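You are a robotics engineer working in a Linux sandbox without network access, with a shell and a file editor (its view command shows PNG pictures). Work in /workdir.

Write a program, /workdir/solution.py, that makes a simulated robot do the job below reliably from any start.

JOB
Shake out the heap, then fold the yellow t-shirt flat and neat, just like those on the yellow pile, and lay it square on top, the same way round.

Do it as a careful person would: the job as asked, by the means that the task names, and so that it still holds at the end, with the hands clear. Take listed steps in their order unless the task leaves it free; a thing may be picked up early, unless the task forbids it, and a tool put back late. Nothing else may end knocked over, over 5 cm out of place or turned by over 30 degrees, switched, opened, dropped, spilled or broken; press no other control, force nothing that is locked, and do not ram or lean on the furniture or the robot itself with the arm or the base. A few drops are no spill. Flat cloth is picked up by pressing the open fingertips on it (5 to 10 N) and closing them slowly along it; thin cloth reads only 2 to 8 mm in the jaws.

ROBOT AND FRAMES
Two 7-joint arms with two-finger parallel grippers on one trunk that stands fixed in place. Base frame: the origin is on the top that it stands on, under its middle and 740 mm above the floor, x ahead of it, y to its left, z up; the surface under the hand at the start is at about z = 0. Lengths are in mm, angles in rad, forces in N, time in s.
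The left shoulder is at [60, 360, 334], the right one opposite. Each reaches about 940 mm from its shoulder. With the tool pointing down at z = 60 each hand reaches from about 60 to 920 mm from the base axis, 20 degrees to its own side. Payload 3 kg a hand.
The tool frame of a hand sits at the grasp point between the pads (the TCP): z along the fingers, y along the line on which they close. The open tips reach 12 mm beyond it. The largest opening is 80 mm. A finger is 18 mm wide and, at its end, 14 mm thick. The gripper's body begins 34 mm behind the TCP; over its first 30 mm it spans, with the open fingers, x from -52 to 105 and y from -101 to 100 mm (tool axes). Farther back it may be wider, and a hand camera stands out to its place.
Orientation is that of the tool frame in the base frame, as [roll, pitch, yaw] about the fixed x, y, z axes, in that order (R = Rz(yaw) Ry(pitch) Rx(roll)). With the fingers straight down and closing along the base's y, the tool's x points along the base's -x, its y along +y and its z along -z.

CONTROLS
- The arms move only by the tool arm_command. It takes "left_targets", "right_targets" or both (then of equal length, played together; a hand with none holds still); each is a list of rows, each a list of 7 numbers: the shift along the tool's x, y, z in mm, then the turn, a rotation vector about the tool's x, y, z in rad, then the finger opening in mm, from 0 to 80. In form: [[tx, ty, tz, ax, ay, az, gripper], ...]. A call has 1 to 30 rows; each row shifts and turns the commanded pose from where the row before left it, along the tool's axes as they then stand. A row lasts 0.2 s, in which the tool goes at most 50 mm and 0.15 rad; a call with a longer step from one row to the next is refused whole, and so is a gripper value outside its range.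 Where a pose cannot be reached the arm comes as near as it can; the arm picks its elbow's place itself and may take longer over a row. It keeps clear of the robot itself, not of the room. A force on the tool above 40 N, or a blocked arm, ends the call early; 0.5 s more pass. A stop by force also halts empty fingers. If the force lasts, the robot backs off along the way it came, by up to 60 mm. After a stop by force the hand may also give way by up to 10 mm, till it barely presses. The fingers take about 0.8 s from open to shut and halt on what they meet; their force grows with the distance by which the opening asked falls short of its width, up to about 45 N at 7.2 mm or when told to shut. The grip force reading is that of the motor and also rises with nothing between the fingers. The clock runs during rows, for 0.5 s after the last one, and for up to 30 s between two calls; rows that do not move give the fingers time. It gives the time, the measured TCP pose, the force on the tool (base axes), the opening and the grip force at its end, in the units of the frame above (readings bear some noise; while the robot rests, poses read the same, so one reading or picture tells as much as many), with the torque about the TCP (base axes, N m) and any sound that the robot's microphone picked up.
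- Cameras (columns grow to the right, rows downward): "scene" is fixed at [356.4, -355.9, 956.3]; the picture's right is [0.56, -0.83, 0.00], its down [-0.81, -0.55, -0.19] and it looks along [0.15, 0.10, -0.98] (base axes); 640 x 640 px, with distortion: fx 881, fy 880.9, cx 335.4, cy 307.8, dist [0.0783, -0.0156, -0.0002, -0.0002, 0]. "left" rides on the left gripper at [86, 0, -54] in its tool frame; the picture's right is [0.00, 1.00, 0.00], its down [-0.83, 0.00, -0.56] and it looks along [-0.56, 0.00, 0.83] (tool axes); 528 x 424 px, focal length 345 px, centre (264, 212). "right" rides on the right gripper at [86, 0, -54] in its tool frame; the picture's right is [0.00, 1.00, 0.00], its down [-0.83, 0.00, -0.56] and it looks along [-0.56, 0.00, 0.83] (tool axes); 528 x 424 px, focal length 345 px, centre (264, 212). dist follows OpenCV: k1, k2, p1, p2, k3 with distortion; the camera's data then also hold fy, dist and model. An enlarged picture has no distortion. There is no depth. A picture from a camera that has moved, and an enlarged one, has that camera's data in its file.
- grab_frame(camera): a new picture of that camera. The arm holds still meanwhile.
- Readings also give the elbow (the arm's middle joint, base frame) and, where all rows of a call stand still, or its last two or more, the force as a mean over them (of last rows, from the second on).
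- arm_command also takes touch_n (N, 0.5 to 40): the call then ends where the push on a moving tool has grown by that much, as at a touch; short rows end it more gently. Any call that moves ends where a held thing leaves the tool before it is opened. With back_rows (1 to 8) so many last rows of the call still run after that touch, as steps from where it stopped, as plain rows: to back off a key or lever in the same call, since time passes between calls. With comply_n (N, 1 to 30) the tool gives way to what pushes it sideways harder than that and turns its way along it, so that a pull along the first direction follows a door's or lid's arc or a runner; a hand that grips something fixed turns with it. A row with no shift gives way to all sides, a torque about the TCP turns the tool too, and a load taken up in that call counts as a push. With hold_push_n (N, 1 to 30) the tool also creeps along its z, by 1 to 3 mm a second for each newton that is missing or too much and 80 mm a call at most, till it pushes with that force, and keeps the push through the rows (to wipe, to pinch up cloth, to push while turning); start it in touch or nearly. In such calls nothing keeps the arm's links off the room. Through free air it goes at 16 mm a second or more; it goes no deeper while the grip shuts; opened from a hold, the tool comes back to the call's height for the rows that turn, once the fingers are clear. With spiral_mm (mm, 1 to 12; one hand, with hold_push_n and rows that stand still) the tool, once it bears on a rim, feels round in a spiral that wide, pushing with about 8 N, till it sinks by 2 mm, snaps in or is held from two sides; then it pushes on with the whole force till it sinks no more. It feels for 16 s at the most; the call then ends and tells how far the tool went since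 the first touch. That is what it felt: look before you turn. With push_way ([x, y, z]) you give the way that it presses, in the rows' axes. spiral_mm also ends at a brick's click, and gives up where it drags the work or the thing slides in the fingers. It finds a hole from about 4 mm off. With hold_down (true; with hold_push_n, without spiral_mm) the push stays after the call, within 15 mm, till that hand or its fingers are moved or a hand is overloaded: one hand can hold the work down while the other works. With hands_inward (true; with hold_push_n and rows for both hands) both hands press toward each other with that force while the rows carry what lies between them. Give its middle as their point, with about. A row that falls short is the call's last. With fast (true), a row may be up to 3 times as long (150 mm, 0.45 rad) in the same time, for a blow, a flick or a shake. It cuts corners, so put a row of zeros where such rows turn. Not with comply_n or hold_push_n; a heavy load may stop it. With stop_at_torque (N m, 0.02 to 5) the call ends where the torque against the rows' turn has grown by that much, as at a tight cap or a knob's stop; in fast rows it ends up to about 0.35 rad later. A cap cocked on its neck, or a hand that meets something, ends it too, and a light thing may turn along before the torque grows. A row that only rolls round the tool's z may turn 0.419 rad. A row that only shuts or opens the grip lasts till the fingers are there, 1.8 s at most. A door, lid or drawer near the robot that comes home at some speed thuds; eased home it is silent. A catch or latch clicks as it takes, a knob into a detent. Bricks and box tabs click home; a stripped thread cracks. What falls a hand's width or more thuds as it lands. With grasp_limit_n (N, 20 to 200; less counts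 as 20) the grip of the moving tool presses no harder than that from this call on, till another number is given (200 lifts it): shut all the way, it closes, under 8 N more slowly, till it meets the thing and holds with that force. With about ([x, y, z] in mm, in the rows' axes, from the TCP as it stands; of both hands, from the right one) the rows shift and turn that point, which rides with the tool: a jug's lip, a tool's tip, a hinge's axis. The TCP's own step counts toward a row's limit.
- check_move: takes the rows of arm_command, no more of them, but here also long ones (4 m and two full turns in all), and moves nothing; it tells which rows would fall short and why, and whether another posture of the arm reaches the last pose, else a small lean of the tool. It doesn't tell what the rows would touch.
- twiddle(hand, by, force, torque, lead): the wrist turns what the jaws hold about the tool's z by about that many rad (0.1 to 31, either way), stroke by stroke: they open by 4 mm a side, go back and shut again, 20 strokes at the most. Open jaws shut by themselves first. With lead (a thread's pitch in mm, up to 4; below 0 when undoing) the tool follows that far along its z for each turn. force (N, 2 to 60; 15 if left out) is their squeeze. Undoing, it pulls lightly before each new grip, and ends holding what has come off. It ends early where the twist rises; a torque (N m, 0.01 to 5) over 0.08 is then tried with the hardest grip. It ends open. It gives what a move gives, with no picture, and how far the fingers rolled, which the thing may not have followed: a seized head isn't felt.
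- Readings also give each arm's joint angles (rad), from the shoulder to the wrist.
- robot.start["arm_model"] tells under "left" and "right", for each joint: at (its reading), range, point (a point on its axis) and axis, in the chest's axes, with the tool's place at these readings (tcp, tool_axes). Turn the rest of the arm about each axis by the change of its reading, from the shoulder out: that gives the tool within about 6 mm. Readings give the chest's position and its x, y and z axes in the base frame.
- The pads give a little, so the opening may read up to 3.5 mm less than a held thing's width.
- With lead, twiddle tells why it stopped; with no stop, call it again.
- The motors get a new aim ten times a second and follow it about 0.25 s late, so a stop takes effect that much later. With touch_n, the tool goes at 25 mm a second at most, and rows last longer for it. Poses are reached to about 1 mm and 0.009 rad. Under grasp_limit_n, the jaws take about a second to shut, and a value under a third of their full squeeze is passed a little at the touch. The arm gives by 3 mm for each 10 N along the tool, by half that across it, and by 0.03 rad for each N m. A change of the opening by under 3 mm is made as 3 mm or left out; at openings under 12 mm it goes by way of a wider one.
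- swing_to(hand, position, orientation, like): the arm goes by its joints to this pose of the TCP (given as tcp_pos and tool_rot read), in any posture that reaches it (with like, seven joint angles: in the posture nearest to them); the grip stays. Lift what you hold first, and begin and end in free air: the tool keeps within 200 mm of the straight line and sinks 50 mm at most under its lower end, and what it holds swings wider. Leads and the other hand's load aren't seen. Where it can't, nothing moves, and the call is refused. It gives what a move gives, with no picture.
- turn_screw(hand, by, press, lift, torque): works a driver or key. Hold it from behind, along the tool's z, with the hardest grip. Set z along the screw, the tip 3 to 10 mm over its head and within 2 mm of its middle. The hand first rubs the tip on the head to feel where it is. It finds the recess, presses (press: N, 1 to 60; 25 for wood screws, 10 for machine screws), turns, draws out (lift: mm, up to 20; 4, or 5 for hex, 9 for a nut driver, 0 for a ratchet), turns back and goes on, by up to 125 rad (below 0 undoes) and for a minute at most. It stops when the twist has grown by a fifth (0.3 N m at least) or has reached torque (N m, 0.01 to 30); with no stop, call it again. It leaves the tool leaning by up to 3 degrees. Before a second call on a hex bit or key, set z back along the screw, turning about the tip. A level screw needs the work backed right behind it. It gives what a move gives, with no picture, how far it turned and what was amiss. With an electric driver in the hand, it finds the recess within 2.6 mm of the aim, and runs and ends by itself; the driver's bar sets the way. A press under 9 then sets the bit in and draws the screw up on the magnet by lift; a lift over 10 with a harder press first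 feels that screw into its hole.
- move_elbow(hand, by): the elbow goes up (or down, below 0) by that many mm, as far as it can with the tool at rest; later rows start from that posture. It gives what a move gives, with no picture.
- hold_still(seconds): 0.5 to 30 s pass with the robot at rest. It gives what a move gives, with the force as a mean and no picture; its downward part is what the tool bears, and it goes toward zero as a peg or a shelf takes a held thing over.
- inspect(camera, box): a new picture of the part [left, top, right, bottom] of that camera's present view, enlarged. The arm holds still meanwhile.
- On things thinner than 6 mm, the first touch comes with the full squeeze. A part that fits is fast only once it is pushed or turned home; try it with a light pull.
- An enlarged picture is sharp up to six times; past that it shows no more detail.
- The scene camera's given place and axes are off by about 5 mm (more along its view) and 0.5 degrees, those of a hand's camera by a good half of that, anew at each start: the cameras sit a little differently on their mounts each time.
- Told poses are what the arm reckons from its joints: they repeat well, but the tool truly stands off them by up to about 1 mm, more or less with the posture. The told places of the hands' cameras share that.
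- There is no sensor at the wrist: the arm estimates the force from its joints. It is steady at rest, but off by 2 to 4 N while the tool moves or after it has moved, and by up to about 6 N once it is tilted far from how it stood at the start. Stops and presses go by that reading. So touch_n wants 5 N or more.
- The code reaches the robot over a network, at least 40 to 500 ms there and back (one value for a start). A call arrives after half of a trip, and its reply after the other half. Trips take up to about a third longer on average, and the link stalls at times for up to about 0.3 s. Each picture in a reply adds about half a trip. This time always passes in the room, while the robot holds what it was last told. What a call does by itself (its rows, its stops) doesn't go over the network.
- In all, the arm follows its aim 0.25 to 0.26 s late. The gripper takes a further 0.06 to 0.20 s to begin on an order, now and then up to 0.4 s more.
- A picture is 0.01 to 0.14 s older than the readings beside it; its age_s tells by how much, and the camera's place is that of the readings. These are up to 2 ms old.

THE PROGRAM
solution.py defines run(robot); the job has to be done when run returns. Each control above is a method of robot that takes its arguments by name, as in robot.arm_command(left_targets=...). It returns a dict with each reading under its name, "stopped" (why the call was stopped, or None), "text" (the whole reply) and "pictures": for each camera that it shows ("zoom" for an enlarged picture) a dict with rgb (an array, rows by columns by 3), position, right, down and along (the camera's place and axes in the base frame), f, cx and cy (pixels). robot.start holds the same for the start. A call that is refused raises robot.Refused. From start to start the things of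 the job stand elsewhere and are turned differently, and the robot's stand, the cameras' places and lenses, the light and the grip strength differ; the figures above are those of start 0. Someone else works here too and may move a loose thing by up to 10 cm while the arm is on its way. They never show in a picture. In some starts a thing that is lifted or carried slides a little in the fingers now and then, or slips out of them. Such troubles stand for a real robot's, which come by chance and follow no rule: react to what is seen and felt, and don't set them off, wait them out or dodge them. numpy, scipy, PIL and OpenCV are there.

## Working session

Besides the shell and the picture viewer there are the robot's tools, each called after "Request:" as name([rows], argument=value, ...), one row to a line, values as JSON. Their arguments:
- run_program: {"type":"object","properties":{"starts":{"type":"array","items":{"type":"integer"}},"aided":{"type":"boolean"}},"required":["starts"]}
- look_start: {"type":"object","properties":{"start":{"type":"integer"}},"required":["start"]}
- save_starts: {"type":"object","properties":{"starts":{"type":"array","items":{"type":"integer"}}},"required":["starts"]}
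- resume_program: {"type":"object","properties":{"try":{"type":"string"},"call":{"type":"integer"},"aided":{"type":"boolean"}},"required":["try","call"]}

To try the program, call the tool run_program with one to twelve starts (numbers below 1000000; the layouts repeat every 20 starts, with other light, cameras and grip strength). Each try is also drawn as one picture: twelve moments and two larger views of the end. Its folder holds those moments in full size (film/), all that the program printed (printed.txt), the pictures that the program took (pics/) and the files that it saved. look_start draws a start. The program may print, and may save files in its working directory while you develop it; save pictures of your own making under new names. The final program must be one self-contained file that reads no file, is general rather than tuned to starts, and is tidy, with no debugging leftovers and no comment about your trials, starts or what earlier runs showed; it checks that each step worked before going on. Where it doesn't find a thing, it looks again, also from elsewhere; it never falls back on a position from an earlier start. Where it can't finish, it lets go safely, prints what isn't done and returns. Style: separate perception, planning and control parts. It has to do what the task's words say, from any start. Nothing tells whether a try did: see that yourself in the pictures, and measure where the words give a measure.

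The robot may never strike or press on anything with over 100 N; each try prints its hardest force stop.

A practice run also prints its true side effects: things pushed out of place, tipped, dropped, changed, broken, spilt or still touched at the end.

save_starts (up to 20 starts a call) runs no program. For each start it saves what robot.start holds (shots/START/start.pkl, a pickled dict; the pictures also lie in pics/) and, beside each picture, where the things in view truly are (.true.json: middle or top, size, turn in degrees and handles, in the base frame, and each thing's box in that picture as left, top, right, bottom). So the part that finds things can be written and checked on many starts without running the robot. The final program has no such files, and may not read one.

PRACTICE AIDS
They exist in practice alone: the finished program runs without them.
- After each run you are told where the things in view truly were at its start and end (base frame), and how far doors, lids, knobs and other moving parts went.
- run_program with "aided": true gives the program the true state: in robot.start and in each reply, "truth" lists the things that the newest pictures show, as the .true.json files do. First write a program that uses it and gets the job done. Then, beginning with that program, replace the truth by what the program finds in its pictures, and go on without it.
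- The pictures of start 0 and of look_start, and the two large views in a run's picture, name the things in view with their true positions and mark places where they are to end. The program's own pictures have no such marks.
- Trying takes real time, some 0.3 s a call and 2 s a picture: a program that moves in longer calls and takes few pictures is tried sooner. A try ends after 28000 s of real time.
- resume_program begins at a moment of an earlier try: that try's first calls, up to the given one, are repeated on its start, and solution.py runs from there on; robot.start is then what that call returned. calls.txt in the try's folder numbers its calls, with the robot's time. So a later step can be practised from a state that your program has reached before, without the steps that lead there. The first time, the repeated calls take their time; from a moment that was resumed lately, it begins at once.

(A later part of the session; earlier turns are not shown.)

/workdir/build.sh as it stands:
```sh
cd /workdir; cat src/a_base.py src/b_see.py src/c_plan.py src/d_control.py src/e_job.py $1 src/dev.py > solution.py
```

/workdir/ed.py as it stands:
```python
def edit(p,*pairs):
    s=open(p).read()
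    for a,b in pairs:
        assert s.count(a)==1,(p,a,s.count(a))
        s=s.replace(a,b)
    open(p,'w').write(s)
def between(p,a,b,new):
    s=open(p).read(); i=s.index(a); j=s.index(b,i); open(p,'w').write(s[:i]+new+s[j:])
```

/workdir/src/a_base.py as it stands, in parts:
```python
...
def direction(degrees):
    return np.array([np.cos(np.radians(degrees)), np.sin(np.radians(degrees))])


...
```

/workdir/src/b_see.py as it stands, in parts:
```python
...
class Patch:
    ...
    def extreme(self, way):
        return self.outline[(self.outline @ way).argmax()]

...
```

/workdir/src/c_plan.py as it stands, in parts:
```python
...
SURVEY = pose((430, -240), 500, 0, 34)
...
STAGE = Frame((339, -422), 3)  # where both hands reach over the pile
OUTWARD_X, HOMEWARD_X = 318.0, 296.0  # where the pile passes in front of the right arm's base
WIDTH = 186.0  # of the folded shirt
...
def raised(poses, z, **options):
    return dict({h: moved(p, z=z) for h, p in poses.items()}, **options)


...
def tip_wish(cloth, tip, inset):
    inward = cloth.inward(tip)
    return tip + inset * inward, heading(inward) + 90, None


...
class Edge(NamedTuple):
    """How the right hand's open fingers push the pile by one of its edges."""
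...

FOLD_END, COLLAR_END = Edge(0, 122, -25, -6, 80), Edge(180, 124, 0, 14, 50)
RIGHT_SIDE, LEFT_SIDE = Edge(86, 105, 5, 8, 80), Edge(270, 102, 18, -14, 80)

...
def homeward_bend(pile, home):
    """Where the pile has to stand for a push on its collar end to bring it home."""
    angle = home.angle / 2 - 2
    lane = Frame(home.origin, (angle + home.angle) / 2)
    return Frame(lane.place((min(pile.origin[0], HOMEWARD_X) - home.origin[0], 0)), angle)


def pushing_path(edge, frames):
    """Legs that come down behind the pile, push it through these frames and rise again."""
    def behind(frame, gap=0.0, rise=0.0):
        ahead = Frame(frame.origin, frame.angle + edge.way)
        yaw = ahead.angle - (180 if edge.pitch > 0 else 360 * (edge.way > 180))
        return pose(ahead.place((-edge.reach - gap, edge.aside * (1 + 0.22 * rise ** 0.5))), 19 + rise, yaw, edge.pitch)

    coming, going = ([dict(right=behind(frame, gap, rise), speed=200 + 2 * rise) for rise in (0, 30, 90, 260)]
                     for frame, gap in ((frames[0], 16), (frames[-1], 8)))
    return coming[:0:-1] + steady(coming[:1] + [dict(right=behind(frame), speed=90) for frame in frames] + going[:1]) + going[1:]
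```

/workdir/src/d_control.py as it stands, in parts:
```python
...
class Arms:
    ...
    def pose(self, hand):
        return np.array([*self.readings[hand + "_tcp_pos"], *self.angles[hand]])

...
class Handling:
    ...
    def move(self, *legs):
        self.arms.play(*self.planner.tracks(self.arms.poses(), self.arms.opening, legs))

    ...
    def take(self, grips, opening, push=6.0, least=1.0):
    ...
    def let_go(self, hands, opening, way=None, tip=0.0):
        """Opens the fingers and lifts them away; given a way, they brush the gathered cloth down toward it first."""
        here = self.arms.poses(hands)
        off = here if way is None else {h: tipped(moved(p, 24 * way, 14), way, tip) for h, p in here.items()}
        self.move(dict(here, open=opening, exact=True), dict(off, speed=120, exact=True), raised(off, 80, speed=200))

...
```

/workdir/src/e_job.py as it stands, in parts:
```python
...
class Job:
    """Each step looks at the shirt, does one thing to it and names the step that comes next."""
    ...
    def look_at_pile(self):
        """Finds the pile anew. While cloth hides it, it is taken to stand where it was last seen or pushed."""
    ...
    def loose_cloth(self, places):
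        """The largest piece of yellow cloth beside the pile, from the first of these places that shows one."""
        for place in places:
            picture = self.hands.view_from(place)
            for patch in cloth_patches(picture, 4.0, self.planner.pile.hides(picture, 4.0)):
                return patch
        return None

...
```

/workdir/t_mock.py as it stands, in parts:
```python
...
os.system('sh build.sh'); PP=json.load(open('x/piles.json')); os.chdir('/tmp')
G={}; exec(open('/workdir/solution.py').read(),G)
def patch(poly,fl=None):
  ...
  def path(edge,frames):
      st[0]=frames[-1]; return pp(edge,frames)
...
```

```bash
cd /workdir && cat > /tmp/e3.py <<'E'
import sys; sys.path.insert(0,'/workdir')
from ed import *
A,B,C,D,E=['/workdir/src/'+n for n in ('a_base.py','b_see.py','c_plan.py','d_control.py','e_job.py')]
edit(C,('Edge(270, 102, 18, -14, 80)','Edge(270, 102, 25, -14, 80)'),('angle = home.angle / 2 - 2','angle = min(home.angle / 2 - 2, 1)'),('318.0, 296.0','318.0, 298.0'))
E
python3 /tmp/e3.py; cat > x/push2.py <<'E'

def run(robot):
    job = Job(robot); H=job.hands; A=job.arms
    job.look_at_pile()
    cloth=job.loose_cloth([SURVEY]); tip=cloth.extreme(direction(0))
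    g=job.take({'right':tip_wish(cloth,tip,45)},50)
    H.move(raised(g,300,speed=400),dict(right=pose((400,-170),520,20),speed=500),dict(right=pose((380,-110),400,20),speed=400),dict(right=pose((370,-80),120,20),speed=400))
    H.let_go(['right'],60)
    job.face_down_packet=lambda:None
    job.begin=job.fetch_pile; job.stack=job.return_pile; job.stretch_out=None
    job.run()
E
python3 t_mock.py 12 4 | cut -c1-200 | grep -v SWING; sh build.sh x/push2.py
```

```text
===== 12 [182.0, -586.0, 12.38]
push 0 goal [318 -586] -6.00 plan [318 -586] -6.00
push 86 goal [339 -422] 3.00 plan [339 -422] 3.00
grips {left:[392 -153 23 -145 -22 -6.00] right:[268 -239 23 35 22 6.00]}
  plan 20 strain [0.00 0.00 0.00 0.49 0.00 0.00 0.92] at 19 lean [10.68 7.90]
  plan 40 strain [0.00 0.02 0.00 0.50 0.00 0.00 0.90] at 0 lean [0.00 0.00]
BAD  t=43.0 5 {'l': ([240, -348, 164], 'err 0', 'mar 0.76 j6', 'own 293', 'q3 0.2'), 'r': ([248, -507, 164], 'err 0', 'mar 0.13 j4', 'own 111', 'q3 -0.7')} gap (8, 3, 5, 0) jump 0.19
push 180 goal [298 -422] -2.00 plan [298 -422] -2.00
push 270 goal [297 -572] 1.00 plan [297 -572] 1.00
push 180 goal [182 -586] 12.38 plan [182 -586] 12.38
  plan 23 strain [0.03 0.00 0.97 0.00] at 8 lean [0.78]
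home [0.00 0.00] 0.00
time 88.7 4.949126958847046
===== 4 [110.0, -559.0, 12.01]
push 0 goal [318 -559] -6.00 plan [318 -559] -6.00
  plan 34 strain [1.20 0.00 0.13 0.00] at 22 lean [18.51]
BAD  t=13.3 30 {'r': ([186, -570, 19], 'err 0', 'mar 0.02 j4', 'own 31', 'q3 -2.1')} gap (534, 5, 1, 1) jump 0.28
push 86 goal [339 -422] 3.00 plan [339 -422] 3.00
grips {left:[392 -153 23 -145 -22 -6.00] right:[268 -239 23 35 22 6.00]}
  plan 20 strain [0.00 0.00 0.00 0.49 0.00 0.00 0.92] at 19 lean [10.68 7.90]
  plan 40 strain [0.00 0.02 0.00 0.50 0.00 0.00 0.90] at 0 lean [0.00 0.00]
BAD  t=43.2 5 {'l': ([240, -348, 164], 'err 0', 'mar 0.76 j6', 'own 293', 'q3 0.2'), 'r': ([249, -507, 164], 'err 0', 'mar 0.13 j4', 'own 111', 'q3 -0.7')} gap (8, 3, 5, 0) jump 0.19
push 180 goal [298 -422] -2.00 plan [298 -422] -2.00
push 270 goal [297 -538] 1.00 plan [297 -538] 1.00
push 180 goal [110 -559] 12.01 plan [110 -559] 12.01
  plan 31 strain [0.77 0.00 1.04 0.00] at 25 lean [13.82]
home [-0.00 -0.00] 0.00
time 89.1 4.661234617233276
```

Request:
run_program(starts=[14,2,7,4,1,12,17,19], aided=true)

```text
start 14: the program ran to its end; ended at 78 s after 31 calls; force stops 0; side effects: none; picture: runs/033_start14/film.png
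truly, at the start (base frame, mm): yellow t-shirt middle [333.0, -354.0, 35.0], its own corners (two of the hem, then the upper outer ends) [[377.0, -362.0, 1.0], [327.0, -382.0, 2.0], [218.0, -364.0, 1.0], [373.0, -297.0, 1.0]], the middle of its top edge [304.0, -354.0, 56.0], 18% lying open; caddy leaflet middle [624.0, 35.0, 133.0], turned -90.0 degrees; checked cloth middle [545.0, -604.0, 18.0], its own corners [[558.0, -573.0, 1.0], [454.0, -569.0, 37.0], [487.0, -541.0, 25.0], [600.0, -737.0, 6.0]], 30% lying open; folded yellow t-shirt middle [102.0, -556.0, 31.0], turned -87.0 degrees; folded yellow t-shirt middle [114.0, -550.0, 10.0], turned -89.0 degrees
truly, at the end (base frame, mm): yellow t-shirt middle [355.0, -92.0, 39.0], its own corners (two of the hem, then the upper outer ends) [[421.0, -115.0, 1.0], [373.0, -117.0, 2.0], [314.0, -134.0, 1.0], [377.0, -73.0, 1.0]], the middle of its top edge [291.0, -111.0, 22.0], 15% lying open; folded yellow t-shirt middle [109.0, -555.0, 31.0], turned -87.0 degrees; folded yellow t-shirt middle [114.0, -553.0, 10.0], turned -87.0 degrees; caddy leaflet middle [624.0, 35.0, 133.0], turned -90.0 degrees

start 2: the program ran to its end; ended at 73 s after 30 calls; force stops 0; side effects: none; picture: runs/033_start2/film.png
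truly, at the start (base frame, mm): yellow t-shirt middle [311.0, -352.0, 32.0], its own corners (two of the hem, then the upper outer ends) [[316.0, -431.0, 1.0], [307.0, -359.0, 1.0], [409.0, -302.0, 1.0], [234.0, -407.0, 1.0]], the middle of its top edge [333.0, -268.0, 5.0], 20% lying open; caddy leaflet middle [624.0, 35.0, 133.0], turned -90.0 degrees; folded yellow t-shirt middle [252.0, -580.0, 31.0], turned -83.0 degrees; folded yellow t-shirt middle [264.0, -570.0, 10.0], turned -86.0 degrees
truly, at the end (base frame, mm): yellow t-shirt middle [350.0, -107.0, 41.0], its own corners (two of the hem, then the upper outer ends) [[269.0, -61.0, 2.0], [275.0, -155.0, 10.0], [394.0, -63.0, 74.0], [411.0, -180.0, 12.0]], the middle of its top edge [422.0, -101.0, 2.0], 17% lying open; folded yellow t-shirt middle [258.0, -577.0, 31.0], turned -84.0 degrees; folded yellow t-shirt middle [263.0, -573.0, 10.0], turned -84.0 degrees; caddy leaflet middle [624.0, 35.0, 133.0], turned -90.0 degrees; checked cloth middle [545.0, -604.0, 18.0], its own corners [[558.0, -573.0, 1.0], [454.0, -569.0, 37.0], [487.0, -541.0, 25.0], [600.0, -737.0, 6.0]], 30% lying open

start 7: the program ran to its end; ended at 89 s after 36 calls; force stops 1, the hardest at 40 N; side effects: none; picture: runs/033_start7/film.png
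truly, at the start (base frame, mm): yellow t-shirt middle [329.0, -358.0, 32.0], its own corners (two of the hem, then the upper outer ends) [[325.0, -279.0, 1.0], [334.0, -351.0, 1.0], [231.0, -407.0, 1.0], [406.0, -303.0, 1.0]], the middle of its top edge [307.0, -442.0, 5.0], 20% lying open; caddy leaflet middle [624.0, 35.0, 133.0], turned -90.0 degrees; checked cloth middle [545.0, -604.0, 18.0], its own corners [[558.0, -573.0, 1.0], [454.0, -569.0, 37.0], [487.0, -541.0, 25.0], [600.0, -737.0, 6.0]], 30% lying open
truly, at the end (base frame, mm): yellow t-shirt middle [349.0, -80.0, 33.0], its own corners (two of the hem, then the upper outer ends) [[425.0, -115.0, 2.0], [311.0, -53.0, 1.0], [370.0, -88.0, 1.0], [401.0, -48.0, 35.0]], the middle of its top edge [347.0, -127.0, 25.0], 17% lying open; folded yellow t-shirt middle [199.0, -581.0, 31.0], turned -100.0 degrees; folded yellow t-shirt middle [200.0, -589.0, 10.0], turned -101.0 degrees; caddy leaflet middle [624.0, 35.0, 133.0], turned -90.0 degrees; checked cloth middle [545.0, -604.0, 18.0], its own corners [[558.0, -573.0, 1.0], [454.0, -569.0, 37.0], [486.0, -541.0, 25.0], [600.0, -737.0, 6.0]], 30% lying open

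start 4: the program ran to its end; ended at 76 s after 33 calls; force stops 0; side effects: none; picture: runs/033_start4/film.png
truly, at the start (base frame, mm): yellow t-shirt middle [333.0, -354.0, 35.0], its own corners (two of the hem, then the upper outer ends) [[377.0, -362.0, 1.0], [327.0, -382.0, 2.0], [218.0, -364.0, 1.0], [373.0, -297.0, 1.0]], the middle of its top edge [304.0, -354.0, 56.0], 18% lying open; caddy leaflet middle [624.0, 35.0, 133.0], turned -90.0 degrees; checked cloth middle [545.0, -604.0, 18.0], its own corners [[558.0, -573.0, 1.0], [454.0, -569.0, 37.0], [487.0, -541.0, 25.0], [600.0, -737.0, 6.0]], 30% lying open; teal caddy middle [245.0, 135.0, 13.0], turned -90.0 degrees
truly, at the end (base frame, mm): yellow t-shirt middle [351.0, -88.0, 39.0], its own corners (two of the hem, then the upper outer ends) [[419.0, -111.0, 2.0], [376.0, -120.0, 2.0], [309.0, -138.0, 1.0], [369.0, -72.0, 1.0]], the middle of its top edge [290.0, -114.0, 29.0], 16% lying open; folded yellow t-shirt middle [113.0, -557.0, 31.0], turned -79.0 degrees; caddy leaflet middle [624.0, 35.0, 133.0], turned -90.0 degrees

start 1: the program ran to its end; ended at 70 s after 30 calls; force stops 0; side effects: none; picture: runs/033_start1/film.png
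truly, at the start (base frame, mm): yellow t-shirt middle [307.0, -355.0, 35.0], its own corners (two of the hem, then the upper outer ends) [[263.0, -348.0, 1.0], [313.0, -328.0, 2.0], [423.0, -345.0, 1.0], [268.0, -413.0, 1.0]], the middle of its top edge [337.0, -355.0, 56.0], 18% lying open; caddy leaflet middle [624.0, 35.0, 133.0], turned -90.0 degrees; checked cloth middle [545.0, -604.0, 18.0], its own corners [[558.0, -573.0, 1.0], [454.0, -569.0, 37.0], [487.0, -541.0, 25.0], [600.0, -737.0, 6.0]], 30% lying open; folded yellow t-shirt middle [241.0, -606.0, 31.0], turned -86.0 degrees; folded yellow t-shirt middle [254.0, -600.0, 10.0], turned -89.0 degrees
truly, at the end (base frame, mm): yellow t-shirt middle [348.0, -121.0, 39.0], its own corners (two of the hem, then the upper outer ends) [[366.0, -56.0, 1.0], [381.0, -180.0, 13.0], [407.0, -58.0, 1.0], [330.0, -126.0, 1.0]], the middle of its top edge [341.0, -93.0, 57.0], 15% lying open; folded yellow t-shirt middle [247.0, -605.0, 31.0], turned -87.0 degrees; folded yellow t-shirt middle [253.0, -602.0, 10.0], turned -87.0 degrees; caddy leaflet middle [624.0, 35.0, 133.0], turned -90.0 degrees; checked cloth middle [545.0, -604.0, 18.0], its own corners [[558.0, -573.0, 1.0], [454.0, -569.0, 37.0], [486.0, -541.0, 25.0], [600.0, -737.0, 6.0]], 30% lying open

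start 12: the program ran to its end; ended at 72 s after 31 calls; force stops 0; side effects: none; picture: runs/033_start12/film.png
truly, at the start (base frame, mm): yellow t-shirt middle [333.0, -354.0, 35.0], its own corners (two of the hem, then the upper outer ends) [[377.0, -362.0, 1.0], [327.0, -382.0, 2.0], [218.0, -364.0, 1.0], [373.0, -297.0, 1.0]], the middle of its top edge [304.0, -354.0, 56.0], 18% lying open; caddy leaflet middle [624.0, 35.0, 133.0], turned -90.0 degrees; checked cloth middle [545.0, -604.0, 18.0], its own corners [[558.0, -573.0, 1.0], [454.0, -569.0, 37.0], [487.0, -541.0, 25.0], [600.0, -737.0, 6.0]], 30% lying open; folded yellow t-shirt middle [181.0, -586.0, 31.0], turned -78.0 degrees; folded yellow t-shirt middle [191.0, -574.0, 10.0], turned -80.0 degrees
truly, at the end (base frame, mm): yellow t-shirt middle [344.0, -82.0, 37.0], its own corners (two of the hem, then the upper outer ends) [[398.0, -112.0, 1.0], [364.0, -121.0, 2.0], [304.0, -135.0, 1.0], [359.0, -45.0, 1.0]], the middle of its top edge [282.0, -112.0, 17.0], 17% lying open; folded yellow t-shirt middle [190.0, -583.0, 31.0], turned -78.0 degrees; folded yellow t-shirt middle [195.0, -577.0, 10.0], turned -78.0 degrees; caddy leaflet middle [624.0, 35.0, 133.0], turned -90.0 degrees

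start 17: the program ran to its end; ended at 83 s after 32 calls; force stops 0; side effects: none; picture: runs/033_start17/film.png
truly, at the start (base frame, mm): yellow t-shirt middle [311.0, -352.0, 32.0], its own corners (two of the hem, then the upper outer ends) [[316.0, -431.0, 1.0], [307.0, -359.0, 1.0], [409.0, -302.0, 1.0], [234.0, -407.0, 1.0]], the middle of its top edge [333.0, -268.0, 5.0], 20% lying open; caddy leaflet middle [624.0, 35.0, 133.0], turned -90.0 degrees; checked cloth middle [545.0, -604.0, 18.0], its own corners [[558.0, -573.0, 1.0], [454.0, -569.0, 37.0], [487.0, -541.0, 25.0], [600.0, -737.0, 6.0]], 30% lying open
truly, at the end (base frame, mm): yellow t-shirt middle [341.0, -107.0, 39.0], its own corners (two of the hem, then the upper outer ends) [[284.0, -51.0, 2.0], [289.0, -162.0, 5.0], [387.0, -76.0, 36.0], [389.0, -147.0, 5.0]], the middle of its top edge [365.0, -185.0, 27.0], 16% lying open; folded yellow t-shirt middle [111.0, -567.0, 31.0], turned -94.0 degrees; folded yellow t-shirt middle [113.0, -572.0, 10.0], turned -94.0 degrees; caddy leaflet middle [624.0, 35.0, 133.0], turned -90.0 degrees

start 19: the program ran to its end; ended at 85 s after 32 calls; force stops 0; side effects: none; picture: runs/033_start19/film.png
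truly, at the start (base frame, mm): yellow t-shirt middle [333.0, -354.0, 35.0], its own corners (two of the hem, then the upper outer ends) [[377.0, -362.0, 1.0], [327.0, -382.0, 2.0], [218.0, -364.0, 1.0], [373.0, -297.0, 1.0]], the middle of its top edge [304.0, -354.0, 56.0], 18% lying open; caddy leaflet middle [624.0, 35.0, 133.0], turned -90.0 degrees; checked cloth middle [545.0, -604.0, 18.0], its own corners [[558.0, -573.0, 1.0], [454.0, -569.0, 37.0], [487.0, -541.0, 25.0], [600.0, -737.0, 6.0]], 30% lying open; teal caddy middle [245.0, 135.0, 13.0], turned -90.0 degrees; folded yellow t-shirt middle [124.0, -587.0, 31.0], turned -95.0 degrees; folded yellow t-shirt middle [134.0, -589.0, 10.0], turned -97.0 degrees
truly, at the end (base frame, mm): yellow t-shirt middle [358.0, -66.0, 37.0], its own corners (two of the hem, then the upper outer ends) [[407.0, -95.0, 2.0], [339.0, -127.0, 2.0], [380.0, -49.0, 1.0], [371.0, -111.0, 1.0]], the middle of its top edge [375.0, -21.0, 2.0], 16% lying open; folded yellow t-shirt middle [135.0, -589.0, 31.0], turned -94.0 degrees; folded yellow t-shirt middle [136.0, -595.0, 10.0], turned -95.0 degrees; caddy leaflet middle [624.0, 35.0, 133.0], turned -90.0 degrees
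```

```bash
cd /workdir; for s in 14 2 7 4 1 12 17 19; do echo == $s; sed -n '/STEP fetch/,$p' runs/033_start$s/log.txt | grep -E "^pile|^push|SOFT|SETB|^home|EXC|swing" | cut -c1-110 | tr '\n' ';'; echo; done; grep -B6 -A6 "stopped in" runs/033_start7/log.txt | cut -c1-200
```

```text
== 14
pile [[[104 -553] 3.37 0.96]];push 0 goal [318 -553] -6.00 plan [318 -553] -6.00;pile [[[314 -563] -7.05 0.96]];push 86 goal [339 -422] 3.00 plan [339 -422] 3.00;pile [[[344 -427] 0.88 0.96]];pile [[[345 -427] 0.53 0.96]];push 180 goal [298 -427] -2.00 plan [298 -427] -2.00;pile [[[300 -428] -1.95 0.96]];push 270 goal [298 -548] -0.32 plan [298 -548] -0.32;pile [[[294 -543] -2.29 0.96]];push 180 goal [104 -553] 3.37 plan [104 -553] 3.37;pile [[[109 -551] 3.16 0.96]];home [5.52 1.33] -0.21;
== 2
pile [[[256 -577] 6.89 0.96]];push 0 goal [318 -577] -6.00 plan [318 -577] -6.00;pile [[[320 -579] -1.61 0.96]];push 86 goal [339 -422] 3.00 plan [339 -422] 3.00;pile [[[343 -425] 1.22 0.95]];pile [[[343 -426] 1.12 0.95]];push 180 goal [298 -426] -2.00 plan [298 -426] -2.00;pile [[[302 -427] -1.17 0.95]];push 270 goal [298 -574] 1.00 plan [298 -574] 1.00;pile [[[295 -571] -0.72 0.95]];push 180 goal [256 -577] 6.89 plan [256 -574] 6.89;pile [[[262 -575] 7.29 0.95]];home [5.45 1.63] 0.40;
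== 7
pile [[[197 -577] -10.15 0.96]];push 0 goal [318 -577] -6.00 plan [318 -578] -6.00;SOFT stopped in row 20 (right hand): the force on the tool passed its limit at 40 N (the readings are fro;pile [[[240 -577] -2.34 0.96]];push 0 goal [318 -577] -6.00 plan [318 -577] -6.00;pile [[[319 -580] -5.11 0.96]];push 86 goal [339 -422] 3.00 plan [339 -422] 3.00;pile [[[347 -424] 0.73 0.96]];pile [[[347 -424] 0.60 0.96]];push 180 goal [298 -424] -2.00 plan [298 -424] -2.00;pile [[[302 -424] -1.77 0.96]];push 270 goal [297 -592] -7.07 plan [297 -592] -7.07;pile [[[291 -586] -8.68 0.96]];push 180 goal [197 -577] -10.15 plan [197 -577] -10.15;pile [[[203 -578] -9.29 0.96]];home [5.91 -0.04] 0.86;
== 4
pile [[[110 -551] 11.43 0.96]];push 0 goal [318 -551] -6.00 plan [318 -551] -6.00;pile [[[315 -562] -5.95 0.97]];push 86 goal [339 -422] 3.00 plan [339 -422] 3.00;pile [[[343 -423] 0.95 0.96]];pile [[[343 -423] 0.78 0.96]];push 180 goal [298 -423] -2.00 plan [298 -423] -2.00;pile [[[300 -425] -1.74 0.97]];push 270 goal [297 -530] 1.00 plan [297 -530] 1.00;pile [[[295 -526] -0.65 0.97]];push 180 goal [110 -551] 11.43 plan [110 -551] 11.43;pile [[[116 -551] 11.66 0.97]];home [5.42 -1.61] 0.24;
== 1
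pile [[[246 -608] 4.11 0.96]];push 0 goal [318 -608] -6.00 plan [318 -608] -6.00;pile [[[320 -610] -3.61 0.96]];push 86 goal [339 -422] 3.00 plan [339 -422] 3.00;pile [[[344 -430] 1.12 0.96] [[309 -180] -180 0.28]];pile [[[344 -430] 0.84 0.96] [[310 -104] 164 0.30]];push 180 goal [298 -430] -2.00 plan [298 -430] -2.00;pile [[[302 -430] -1.27 0.96] [[311 -102] -199 0.31]];push 270 goal [298 -606] 0.05 plan [298 -606] 0.05;pile [[[292 -607] -2.16 0.96]];push 180 goal [246 -608] 4.11 plan [246 -608] 4.11;pile [[[251 -607] 4.59 0.95]];home [4.93 0.10] 0.48;
== 12
pile [[[189 -586] 12.41 0.95]];push 0 goal [318 -586] -6.00 plan [318 -586] -6.00;pile [[[323 -587] -0.73 0.95]];push 86 goal [339 -422] 3.00 plan [339 -422] 3.00;pile [[[343 -427] 0.95 0.94]];pile [[[343 -427] 0.99 0.94]];push 180 goal [298 -427] -2.00 plan [298 -427] -2.00;pile [[[305 -428] -1.56 0.95]];push 270 goal [297 -573] 1.00 plan [297 -573] 1.00;pile [[[295 -572] -1.62 0.94]];push 180 goal [189 -586] 12.41 plan [189 -586] 12.41;pile [[[196 -583] 12.98 0.94]];home [7.82 0.49] 0.57;
== 17
pile [[[107 -568] -4.21 0.96]];push 0 goal [318 -568] -6.00 plan [318 -567] -6.00;pile [[[320 -574] -7.60 0.96]];push 86 goal [339 -422] 3.00 plan [339 -422] 3.00;pile [[[343 -427] 0.65 0.96]];pile [[[343 -427] 0.51 0.96]];push 180 goal [298 -427] -2.00 plan [298 -427] -2.00;pile [[[304 -427] -1.64 0.96]];push 270 goal [297 -581] -4.11 plan [298 -581] -4.11;pile [[[293 -580] -5.58 0.96]];push 180 goal [107 -568] -4.21 plan [107 -568] -4.21;pile [[[115 -568] -3.73 0.96]];home [8.25 0.51] 0.49;
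== 19
pile [[[131 -592] -4.51 0.96]];push 0 goal [318 -592] -6.00 plan [318 -591] -6.00;pile [[[324 -594] -6.49 0.96]];push 86 goal [339 -422] 3.00 plan [339 -422] 3.00;pile [[[342 -429] 1.68 0.96]];pile [[[342 -429] 1.92 0.96]];push 180 goal [298 -429] -2.00 plan [298 -429] -2.00;pile [[[305 -430] -0.83 0.96]];push 270 goal [298 -604] -4.25 plan [298 -604] -4.25;pile [[[294 -605] -4.85 0.96]];push 180 goal [131 -592] -4.51 plan [131 -592] -4.51;pile [[[140 -594] -3.09 0.96]];home [9.01 -1.36] 1.42;
 #10 t=20.6/189  r[281 -576 380] w79.9 F[0, 1, -1] q3=-0.1 e[-1.90 -336 654] 
 #11 TRUE right [[425 -115 2.00] [311 -53 1.00] [370 -88 1.00] [401 -48 35]] [347 -127 25] 0.17 91 box [[287 -25 54] [260 -139 15.00] [423 -128 21] [414 -16.00 27]]
   TRUEPILE [[[193 -580 31] -10.00 0] [[203 -582 10.00] -13.00 0]]
pile [[[197 -577] -10.15 0.96]]
push 0 goal [318 -577] -6.00 plan [318 -578] -6.00
  plan 28 strain [1.15 0.00 0.00 0.00] at 11 lean [23]
 #12 t=27.0/200  r[115 -608 19.30] w79.9 F[0, 1, 1] q3=-0.3 e[164 -489 616] stopped in row 20 (right hand): the force on the tool passed its limit at 40 N (the readings are from after th
SOFT stopped in row 20 (right hand): the force on the tool passed its limit at 40 N (the readings are fro
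 #13 t=28.4/204  l[479 229 420] w40.1 F[0, 1, 0] q3=-0.1 e[27 388 658] r[115 -608 19.20] w40.1 F[0, 1, 1] q3=-0.3 e[164 -489 616] 
  plan 1 strain [0.00 0.00 0.00 0.89 0.00 0.00 0.00] at 0 lean [0.00 18.18]
 #14 t=30.2/207  l[479 229 420] w40.1 F[0, 1, 0] q3=-0.1 e[27 388 658] r[114 -607 80] w40.1 F[-1, 2, 0] q3=-0.7 e[49 -420 655] 
  plan 4 strain [0.00 0.00 0.00 0.35 0.00 0.00 0.00] at 0 lean [0.00 6.54]
 #15 t=31.9/209  l[479 229 420] w40.1 F[0, 1, -2] q3=-0.1 e[27 388 658] r[115 -607 370] w40.1 F[-1, 2, -1] q3=-0.4 e[-59 -236 612] 
  plan 6 strain [0.00 0.00 0.00 0.00] at 0 lean [0.00]
```

```bash
cd /workdir && python3 - <<'E'
from ed import *
edit('src/c_plan.py',('Edge(180, 124, 0, 14, 50)','Edge(180, 118, 0, 14, 50)'),('((frames[0], 16), (frames[-1], 8))','((frames[0], 20), (frames[-1], 8))'))
E
for s in 55 61 57 53 59; do echo $s; grep -B1 -A4 "STEP turn_face_up" runs/029_start$s/log.txt | cut -c1-120 | head -6; done; cat > x/res.py <<'E'

def run(robot):
    job = Job(robot)
    job.look_at_pile()
    job.begin = job.fetch_pile
    job.shake_out = None
    def once():
        job.begin = lambda: None
        return job.fetch_pile
    job.begin = once
    job.run()
E
sh build.sh x/res.py; grep -n "" runs/029_start55/calls.txt | sed -n 74,84p | cut -c1-150
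```

```text
55
 #78 t=241.0/2121  l[274 -22 131] w22.3 F[1, -1, -2] q3=1.3 e[191 329 632] r[165 -100 133] w22.3 F[-2, 0, 0] q3=0.5 e[27
STEP turn_face_up
  plan 15 strain [0.00 0.00 0.00 0.43 0.00 0.00 0.29] at 0 lean [5.19 3.29]
 #79 t=245.8/2127  l[481 229 420] w79.9 F[-2, 0, -1] q3=2.3 e[82 497 630] r[430 -240 500] w79.9 F[-2, -1, 0] q3=-0.1 e[9
 #80 t=250.9/2132 swing_to l[480 230 420] w79.9 F[-1, -2, -4] q3=0.0 e[21 370 658] r[430 -239 500] w79.9 F[-2, -2, 0] q3
 #81 TRUE right [[228 -22 12.00] [194 -59 11.00] [272 -68 12.00] [253 -120 12.00]] [186 -37 2.00] 0.28 51 box [[118 -94 
61
 #80 t=243.9/2056  l[260 -26 132] w22.0 F[-2, 1, 1] q3=1.4 e[174 319 637] r[150 -129 132] w22.0 F[1, 1, 0] q3=0.5 e[17.0
STEP turn_face_up
  plan 15 strain [0.00 0.00 0.00 0.50 0.00 0.00 0.30] at 0 lean [4.84 8.59]
 #81 t=248.8/2064  l[481 230 419] w80.2 F[-3, 0, 1] q3=2.3 e[86 503 627] r[431 -239 500] w80.2 F[0, 0, 0] q3=-0.1 e[98 -
 #82 t=253.6/2068 swing_to l[480 230 420] w80.2 F[-1, 1, 0] q3=0.0 e[22 370 658] r[431 -239 500] w80.2 F[0, 0, 0] q3=-0.
 #83 TRUE right [[213 -34 13.00] [162 -78 19.00] [289 -75 5.00] [231 -133 15.00]] [198 -57 2.00] 0.26 52 box [[137 -115 
57
 #79 t=247.3/2084  l[299 -44 131] w22.0 F[0, 0, -1] q3=1.0 e[179 296 631] r[194 -142 134] w22.0 F[0, 2, 2] q3=0.4 e[38 -
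STEP turn_face_up
  plan 15 strain [0.00 0.00 0.00 0.47 0.00 0.00 0.26] at 0 lean [6.37 8.26]
 #80 t=252.9/2093  l[480 230 421] w80.0 F[0, 0, 0] q3=2.3 e[100 523 614] r[430 -242 499] w80.0 F[0, 2, 0] q3=-0.1 e[98 -
 #81 t=257.6/2099 swing_to l[480 230 420] w80.0 F[0, 0, -1] q3=0.0 e[22 371 658] r[431 -241 499] w80.0 F[0, 1, 0] q3=-0.
 #82 TRUE right [[310 -107 45] [260 -133 41] [295 -79 7.00] [240 -141 15.00]] [209 -45 4.00] 0.26 52 box [[148 -112 14.0
53
 #127 t=378.1/3338  l[340 -102 370] w39.8 F[0, 0, 0] q3=1.0 e[-0.80 286 646] r[248 -196 370] w40.2 F[0, -1, 0] q3=0.1 e[
STEP turn_face_up
  plan 13 strain [0.00 0.00 0.00 0.00 0.00 0.00 0.00] at 0 lean [0.00 0.00]
 #128 t=381.4/3342  l[481 230 420] w80.0 F[0, 0, 0] q3=0.8 e[0.90 220 623] r[430 -241 500] w80.0 F[0, -2, 2] q3=-0.0 e[9
 #129 t=384.3/3345 swing_to l[480 230 420] w80.0 F[0, 0, 1] q3=0.0 e[22 370 658] r[430 -241 500] w80.0 F[0, -2, 2] q3=-0
 #130 TRUE right [[318 -156 37] [306 -152 45] [287 -53 6.00] [238 -134 31]] [203 -35 2.00] 0.27 70 box [[133 -94 11.00] 
59
 #109 t=314.9/2765  l[272 -4.10 131] w22.0 F[-2, 0, 1] q3=1.5 e[172 331 639] r[159 -97 133] w22.0 F[1, 0, -2] q3=0.5 e[3
STEP turn_face_up
  plan 15 strain [0.00 0.00 0.00 0.36 0.00 0.00 0.20] at 0 lean [3.13 3.20]
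 #110 t=319.4/2770  l[481 230 420] w80.2 F[-1, 0, -1] q3=2.4 e[75 486 635] r[431 -238 500] w80.2 F[2, 0, -1] q3=-0.1 e[1
 #111 t=324.5/2776 swing_to l[480 230 419] w80.2 F[-2, 0, -2] q3=0.0 e[21 371 658] r[431 -238 500] w80.2 F[2, 0, -1] q3=
 #112 TRUE right [[228 1.00 16.00] [200 -57 16.00] [275 -51 5.00] [223 -130 18.00]] [201 -23 2.00] 0.27 38 box [[132 -80
74:74 225.1 s arm_command
75:75 227.2 s arm_command
76:76 228.9 s arm_command
77:77 233.3 s arm_command
78:78 241.0 s arm_command
79:79 245.8 s arm_command
80:80 250.9 s swing_to
81:81 251.1 s grab_frame
82:82 258.3 s arm_command
83:83 260.0 s arm_command
84:84 262.1 s arm_command
```

Request:
resume_program(try="029_start55", call=80, aided=true)

```text
start 55: the program ran to its end; ended at 386 s after 50 calls; force stops 0; side effects: none; picture: runs/034_start55/film.png
truly, at the start (base frame, mm): yellow t-shirt middle [311.0, -352.0, 32.0], its own corners (two of the hem, then the upper outer ends) [[316.0, -431.0, 1.0], [307.0, -359.0, 1.0], [409.0, -302.0, 1.0], [234.0, -407.0, 1.0]], the middle of its top edge [333.0, -268.0, 5.0], 20% lying open; caddy leaflet middle [624.0, 35.0, 133.0], turned -90.0 degrees; folded yellow t-shirt middle [157.0, -598.0, 31.0], turned -94.0 degrees; folded yellow t-shirt middle [167.0, -599.0, 10.0], turned -97.0 degrees; checked cloth middle [545.0, -604.0, 18.0], its own corners [[558.0, -573.0, 1.0], [454.0, -569.0, 37.0], [487.0, -541.0, 25.0], [600.0, -737.0, 6.0]], 30% lying open
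truly, at the end (base frame, mm): yellow t-shirt middle [156.0, -612.0, 55.0], its own corners (two of the hem, then the upper outer ends) [[255.0, -552.0, 43.0], [215.0, -632.0, 43.0], [202.0, -587.0, 58.0], [180.0, -611.0, 56.0]], the middle of its top edge [279.0, -631.0, 40.0], 29% lying open; folded yellow t-shirt middle [161.0, -613.0, 31.0], turned -92.0 degrees; caddy leaflet middle [624.0, 35.0, 133.0], turned -90.0 degrees
```

```bash
cd /workdir; cat runs/034_start55/log.txt | grep -v "^  plan" | cut -c1-190; ls runs/034_start55/pics
```

```text
17:33:26
 #1 t=252.8/1  r[250 -551 379] w79.9 F[-2, -1, 0] q3=-0.4 e[-73 -394 631] 
 #2 TRUE right [[228 -22 12.00] [194 -59 11.00] [272 -68 12.00] [253 -120 12.00]] [186 -37 2.00] 0.28 51 box [[118 -94 13.00] [233 -244 15.00] [389 -147 12.00] [282 3.00 4.00]]
   TRUEPILE [[[157 -598 31] -4.00 0] [[167 -599 10.00] -7.00 0]]
pile [[[164 -600] -3.88 0.96]]
STEP once
STEP fetch_pile
 #3 t=256.1/6  r[431 -239 501] w79.9 F[-3, 0, 1] q3=-0.0 e[99 -352 658] 
 #4 TRUE right [[228 -22 12.00] [194 -59 11.00] [272 -68 12.00] [253 -120 12.00]] [186 -37 2.00] 0.28 51 box [[118 -94 13.00] [233 -244 15.00] [389 -147 12.00] [282 3.00 4.00]]
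look packet 40563
packet [252 -123] 128 size 226 193 out 3.23 full 0.93
neat [0.04 0.43 0.22 0.54]
 #5 t=259.4/11  r[251 -600 380] w79.9 F[-2, -2, 0] q3=-0.5 e[-49 -389 641] 
 #6 TRUE right [[228 -22 12.00] [194 -59 11.00] [272 -68 12.00] [253 -120 12.00]] [186 -37 2.00] 0.28 51 box [[118 -94 13.00] [233 -244 15.00] [389 -147 12.00] [282 3.00 4.00]]
   TRUEPILE [[[157 -598 31] -4.00 0] [[167 -599 10.00] -7.00 0]]
pile [[[165 -602] -3.61 0.96]]
push 0 goal [318 -602] -6.00 plan [318 -602] -6.00
 #7 t=269.1/24  r[194 -615 19.80] w79.9 F[-2, -1, 0] q3=-0.3 e[199 -465 610] 
 #8 t=272.0/27  r[177 -700 278] w79.9 F[-1, -1, 0] q3=-0.4 e[-17.90 -306 647] 
 #9 t=273.6/29  r[403 -602 380] w79.9 F[-4, -1, 0] q3=0.3 e[111 -378 656] 
 #10 TRUE right [[228 -22 12.00] [194 -59 11.00] [272 -68 12.00] [253 -120 12.00]] [186 -37 2.00] 0.28 51 box [[118 -94 13.00] [233 -244 15.00] [389 -147 12.00] [282 3.00 4.00]]
   TRUEPILE [[[319 -602 31] -6.00 0] [[325 -605 10.00] -9.00 0]]
pile [[[325 -606] -5.82 0.96]]
push 86 goal [339 -422] 3.00 plan [339 -422] 3.00
 #11 t=282.1/41  r[331 -538 19.50] w79.9 F[-1, -2, 0] q3=0.3 e[183 -473 615] 
 #12 t=284.0/43  r[314 -534 279] w79.9 F[-2, -1, -1] q3=0.3 e[7.20 -253 638] 
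 #13 t=286.5/45  r[424 -422 380] w79.9 F[-3, -1, 0] q3=0.4 e[85 -341 659] 
 #14 TRUE right [[228 -22 12.00] [194 -59 11.00] [272 -68 12.00] [253 -120 12.00]] [186 -37 2.00] 0.28 51 box [[118 -94 13.00] [233 -244 15.00] [389 -147 12.00] [282 3.00 4.00]]
   TRUEPILE [[[334 -428 31] 2.00 0]]
pile [[[342 -432] 2.59 0.95]]
STEP stack
 #15 t=288.7/48  r[430 -240 500] w79.9 F[-1, -3, 0] q3=0.5 e[93 -328 657] 
 #16 t=290.4/49 swing_to l[480 230 420] w79.9 F[-1, -2, 0] q3=0.0 e[21 370 658] r[430 -240 500] w79.9 F[-2, -2, 1] q3=0.1 e[96 -346 658] 
 #17 TRUE right [[228 -22 12.00] [194 -59 11.00] [272 -68 12.00] [253 -120 12.00]] [186 -37 2.00] 0.28 51 box [[118 -94 13.00] [233 -244 15.00] [389 -147 12.00] [282 3.00 4.00]]
look packet 40598
packet [252 -122] 127 size 225 193 out 2.40 full 0.94
neat [0.01 0.42 0.16 0.50]
grips {left:[372 -150 23 -143 -22 -6.00] right:[241 -230 23 37 22 6.00]}
 #18 t=297.4/60  l[373 -150 29] w49.7 F[-3, 0, 0] q3=0.6 e[301 217 502] r[241 -232 29] w50.0 F[-3, -1, 1] q3=0.2 e[173 -301 635] 
 #19 t=299.1/70 PUSH l[369 -152 19.70] w50.0 F[1, 0, 6] q3=0.6 e[302 212 496] r[237 -233 20] w50.0 F[-2, 1, 1] q3=0.2 e[184 -297 629] 
 #20 t=300.8/81 PUSH l[369 -151 19.00] w50.0 F[2, -1, 7] q3=0.6 e[302 212 496] r[237 -233 17.90] w50.0 F[-2, -1, 8] q3=0.2 e[187 -296 628] 
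 #21 t=307.0/128 PUSH l[369 -152 21] w6.8 F[2, -1, 8] q3=0.6 e[301 212 497] r[237 -233 19.10] w7.9 F[-2, -3, 10] q3=0.2 e[186 -297 629] 
 #22 t=313.7/179  l[416 -346 207] w6.1 F[1, -3, -1] q3=0.5 e[242 150 505] r[427 -510 209] w6.8 F[-1, 0, 1] q3=-1.3 e[53 -478 639] 
 #23 t=316.4/206  l[267 -354 76] w6.1 F[0, 0, -2] q3=0.3 e[198 104 484] r[267 -518 71] w6.8 F[-1, 1, 0] q3=-1.7 e[44 -494 632]  left hand out of reach, approached as far as the arm can: row 
 #24 t=318.3/225  l[267 -353 76] w26.3 F[-1, -2, -3] q3=0.3 e[197 104 484] r[258 -519 78] w25.9 F[-3, -2, -1] q3=-1.7 e[55 -481 637]  left hand out of reach, approached as far as the arm can
SOFT the left hand fell short
 #25 t=324.1/263  l[267 -353 76] w40.3 F[-1, -2, -3] q3=0.3 e[197 104 484] r[258 -519 78] w40.0 F[-2, -1, 0] q3=-1.7 e[56 -479 638] 
 #26 t=326.2/277  l[266 -353 136] w40.3 F[0, 1, -4] q3=0.3 e[192 125 518] r[258 -520 138] w40.0 F[-2, -1, -2] q3=-1.2 e[-32 -466 629] 
 #27 t=327.9/279  l[267 -354 371] w40.3 F[-1, -2, -2] q3=0.7 e[189 184 577] r[258 -518 370] w40.0 F[-1, -3, 0] q3=-0.7 e[-131 -425 591] 
STEP smooth
 #28 t=332.1/282  l[482 230 420] w79.9 F[-2, 0, -1] q3=0.2 e[17.90 351 658] r[426 -431 380] w79.9 F[-2, 0, 2] q3=0.1 e[86 -357 660] 
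 #29 TRUE right [[423 -362 43] [386 -444 43] [375 -400 66] [354 -423 56]] [449 -440 41] 0.28 86 box [[249 -340 71] [252 -520 66] [443 -511 46] [440 -334 51]]
   TRUEPILE [[[334 -428 31] 2.00 0]]
stacked [10.46 -10.59] 9.23 10.87 [-117 -105] [120 99]
 #30 t=340.4/320  r[340 -403 68] w79.9 F[-3, -2, 2] q3=-0.0 e[164 -398 641] 
 #31 t=345.4/354  r[373 -372 111] w79.9 F[-2, -2, -2] q3=0.0 e[107 -366 657] 
 #32 t=348.2/358  r[428 -432 380] w79.9 F[-2, 0, 0] q3=0.0 e[87 -363 659] 
 #33 TRUE right [[424 -361 43] [390 -444 43] [374 -399 58] [354 -424 56]] [453 -438 39] 0.29 76 box [[241 -341 65] [245 -521 53] [435 -525 38] [440 -333 51]]
   TRUEPILE [[[334 -428 31] 2.00 0]]
stacked [13.28 -10.05] 9.79 10.92 [-123 -105] [122 100]
STEP return_pile
 #34 t=349.9/361  r[427 -431 380] w79.9 F[-1, 0, 0] q3=0.0 e[86 -363 660] 
 #35 TRUE right [[424 -361 43] [390 -444 43] [374 -399 58] [354 -424 56]] [453 -438 39] 0.29 76 box [[241 -341 65] [245 -521 53] [435 -525 38] [440 -333 51]]
   TRUEPILE [[[334 -428 31] 2.00 0]]
pile [[[350 -420] 3.42 0.52]]
push 180 goal [298 -420] -2.00 plan [298 -420] -2.00
 #36 t=356.4/393  r[423 -425 280] w50.0 F[-3, 0, 0] q3=-0.0 e[33 -357 660] 
 #37 t=358.1/396  r[384 -420 380] w79.9 F[-2, -1, -1] q3=0.0 e[42 -357 660] 
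 #38 TRUE right [[385 -365 43] [348 -447 43] [333 -402 58] [312 -427 56]] [411 -444 40] 0.29 76 box [[200 -519 53] [390 -530 38] [402 -338 51] [202 -339 65]]
   TRUEPILE [[[293 -429 31] 0.00 0]]
pile [[[310 -423] 2.85 0.52]]
push 270 goal [298 -610] -3.81 plan [298 -610] -3.81
 #39 t=366.0/439  r[332 -488 19.50] w79.9 F[0, 2, 1] q3=2.4 e[247 -326 599] 
 #40 t=368.9/454  r[419 -507 279] w79.9 F[-1, -2, 0] q3=0.9 e[56 -199 618] 
 #41 t=371.4/457  r[382 -610 380] w79.9 F[-1, 0, 1] q3=0.4 e[104 -364 658] 
 #42 TRUE right [[381 -553 43] [336 -631 43] [326 -585 58] [302 -607 56]] [399 -634 40] 0.29 76 box [[182 -688 53] [370 -717 38] [400 -527 50] [201 -510 66]]
   TRUEPILE [[[283 -608 31] -6.00 0]]
pile [[[300 -602] -4.19 0.53]]
push 180 goal [165 -602] -3.61 plan [165 -602] -3.61
 #43 t=377.7/492  r[291 -610 279] w50.0 F[-2, 0, 2] q3=0.3 e[40 -280 650] 
 #44 t=379.4/497  r[250 -602 380] w79.9 F[-3, -1, 0] q3=0.3 e[40 -265 646] 
 #45 TRUE right [[255 -552 43] [215 -632 43] [202 -587 58] [180 -611 56]] [279 -631 40] 0.29 76 box [[65 -699 53] [255 -716 38] [273 -525 50] [73 -519 65]]
   TRUEPILE [[[161 -613 31] -2.00 0]]
pile [[[176 -605] -0.87 0.52]]
home [11.33 -2.90] 2.74
STEP check_stack
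 #46 t=381.8/503  r[261 -606 379] w79.9 F[-2, -1, 2] q3=0.4 e[46 -274 649] 
 #47 TRUE right [[255 -552 43] [215 -632 43] [202 -587 58] [180 -611 56]] [279 -631 40] 0.29 76 box [[65 -699 53] [255 -716 38] [273 -525 50] [73 -519 65]]
   TRUEPILE [[[161 -613 31] -2.00 0]]
stacked [4.81 -22] 7.95 23 [-131 -117] [115 88]
SETBACK the packet does not lie square on the pile
 #48 t=383.9/505  l[482 230 420] w40.0 F[-1, -1, 0] q3=0.2 e[17.90 351 658] r[261 -606 379] w40.0 F[-2, -1, 2] q3=0.4 e[46 -274 649] 
 #49 t=384.8/506  l[482 230 420] w40.0 F[-1, -1, -1] q3=0.2 e[17.90 351 658] r[261 -606 379] w40.0 F[-2, -1, 2] q3=0.4 e[46 -274 649] 
 #50 t=385.6/507  l[482 230 420] w40.0 F[-1, -1, -1] q3=0.2 e[17.90 351 658] r[261 -606 379] w40.0 F[-2, -1, 2] q3=0.4 e[46 -274 649] 
STEP <lambda>
110_right.json
110_right.png
113_right.json
113_right.png
115_right.json
115_right.png
120_right.json
120_right.png
125_right.json
125_right.png
128_right.json
128_right.png
142_right.json
142_right.png
147_right.json
147_right.png
149_right.json
149_right.png
152_right.json
152_right.png
157_right.json
157_right.png
160_right.json
160_right.png
162_right.json
162_right.png
```

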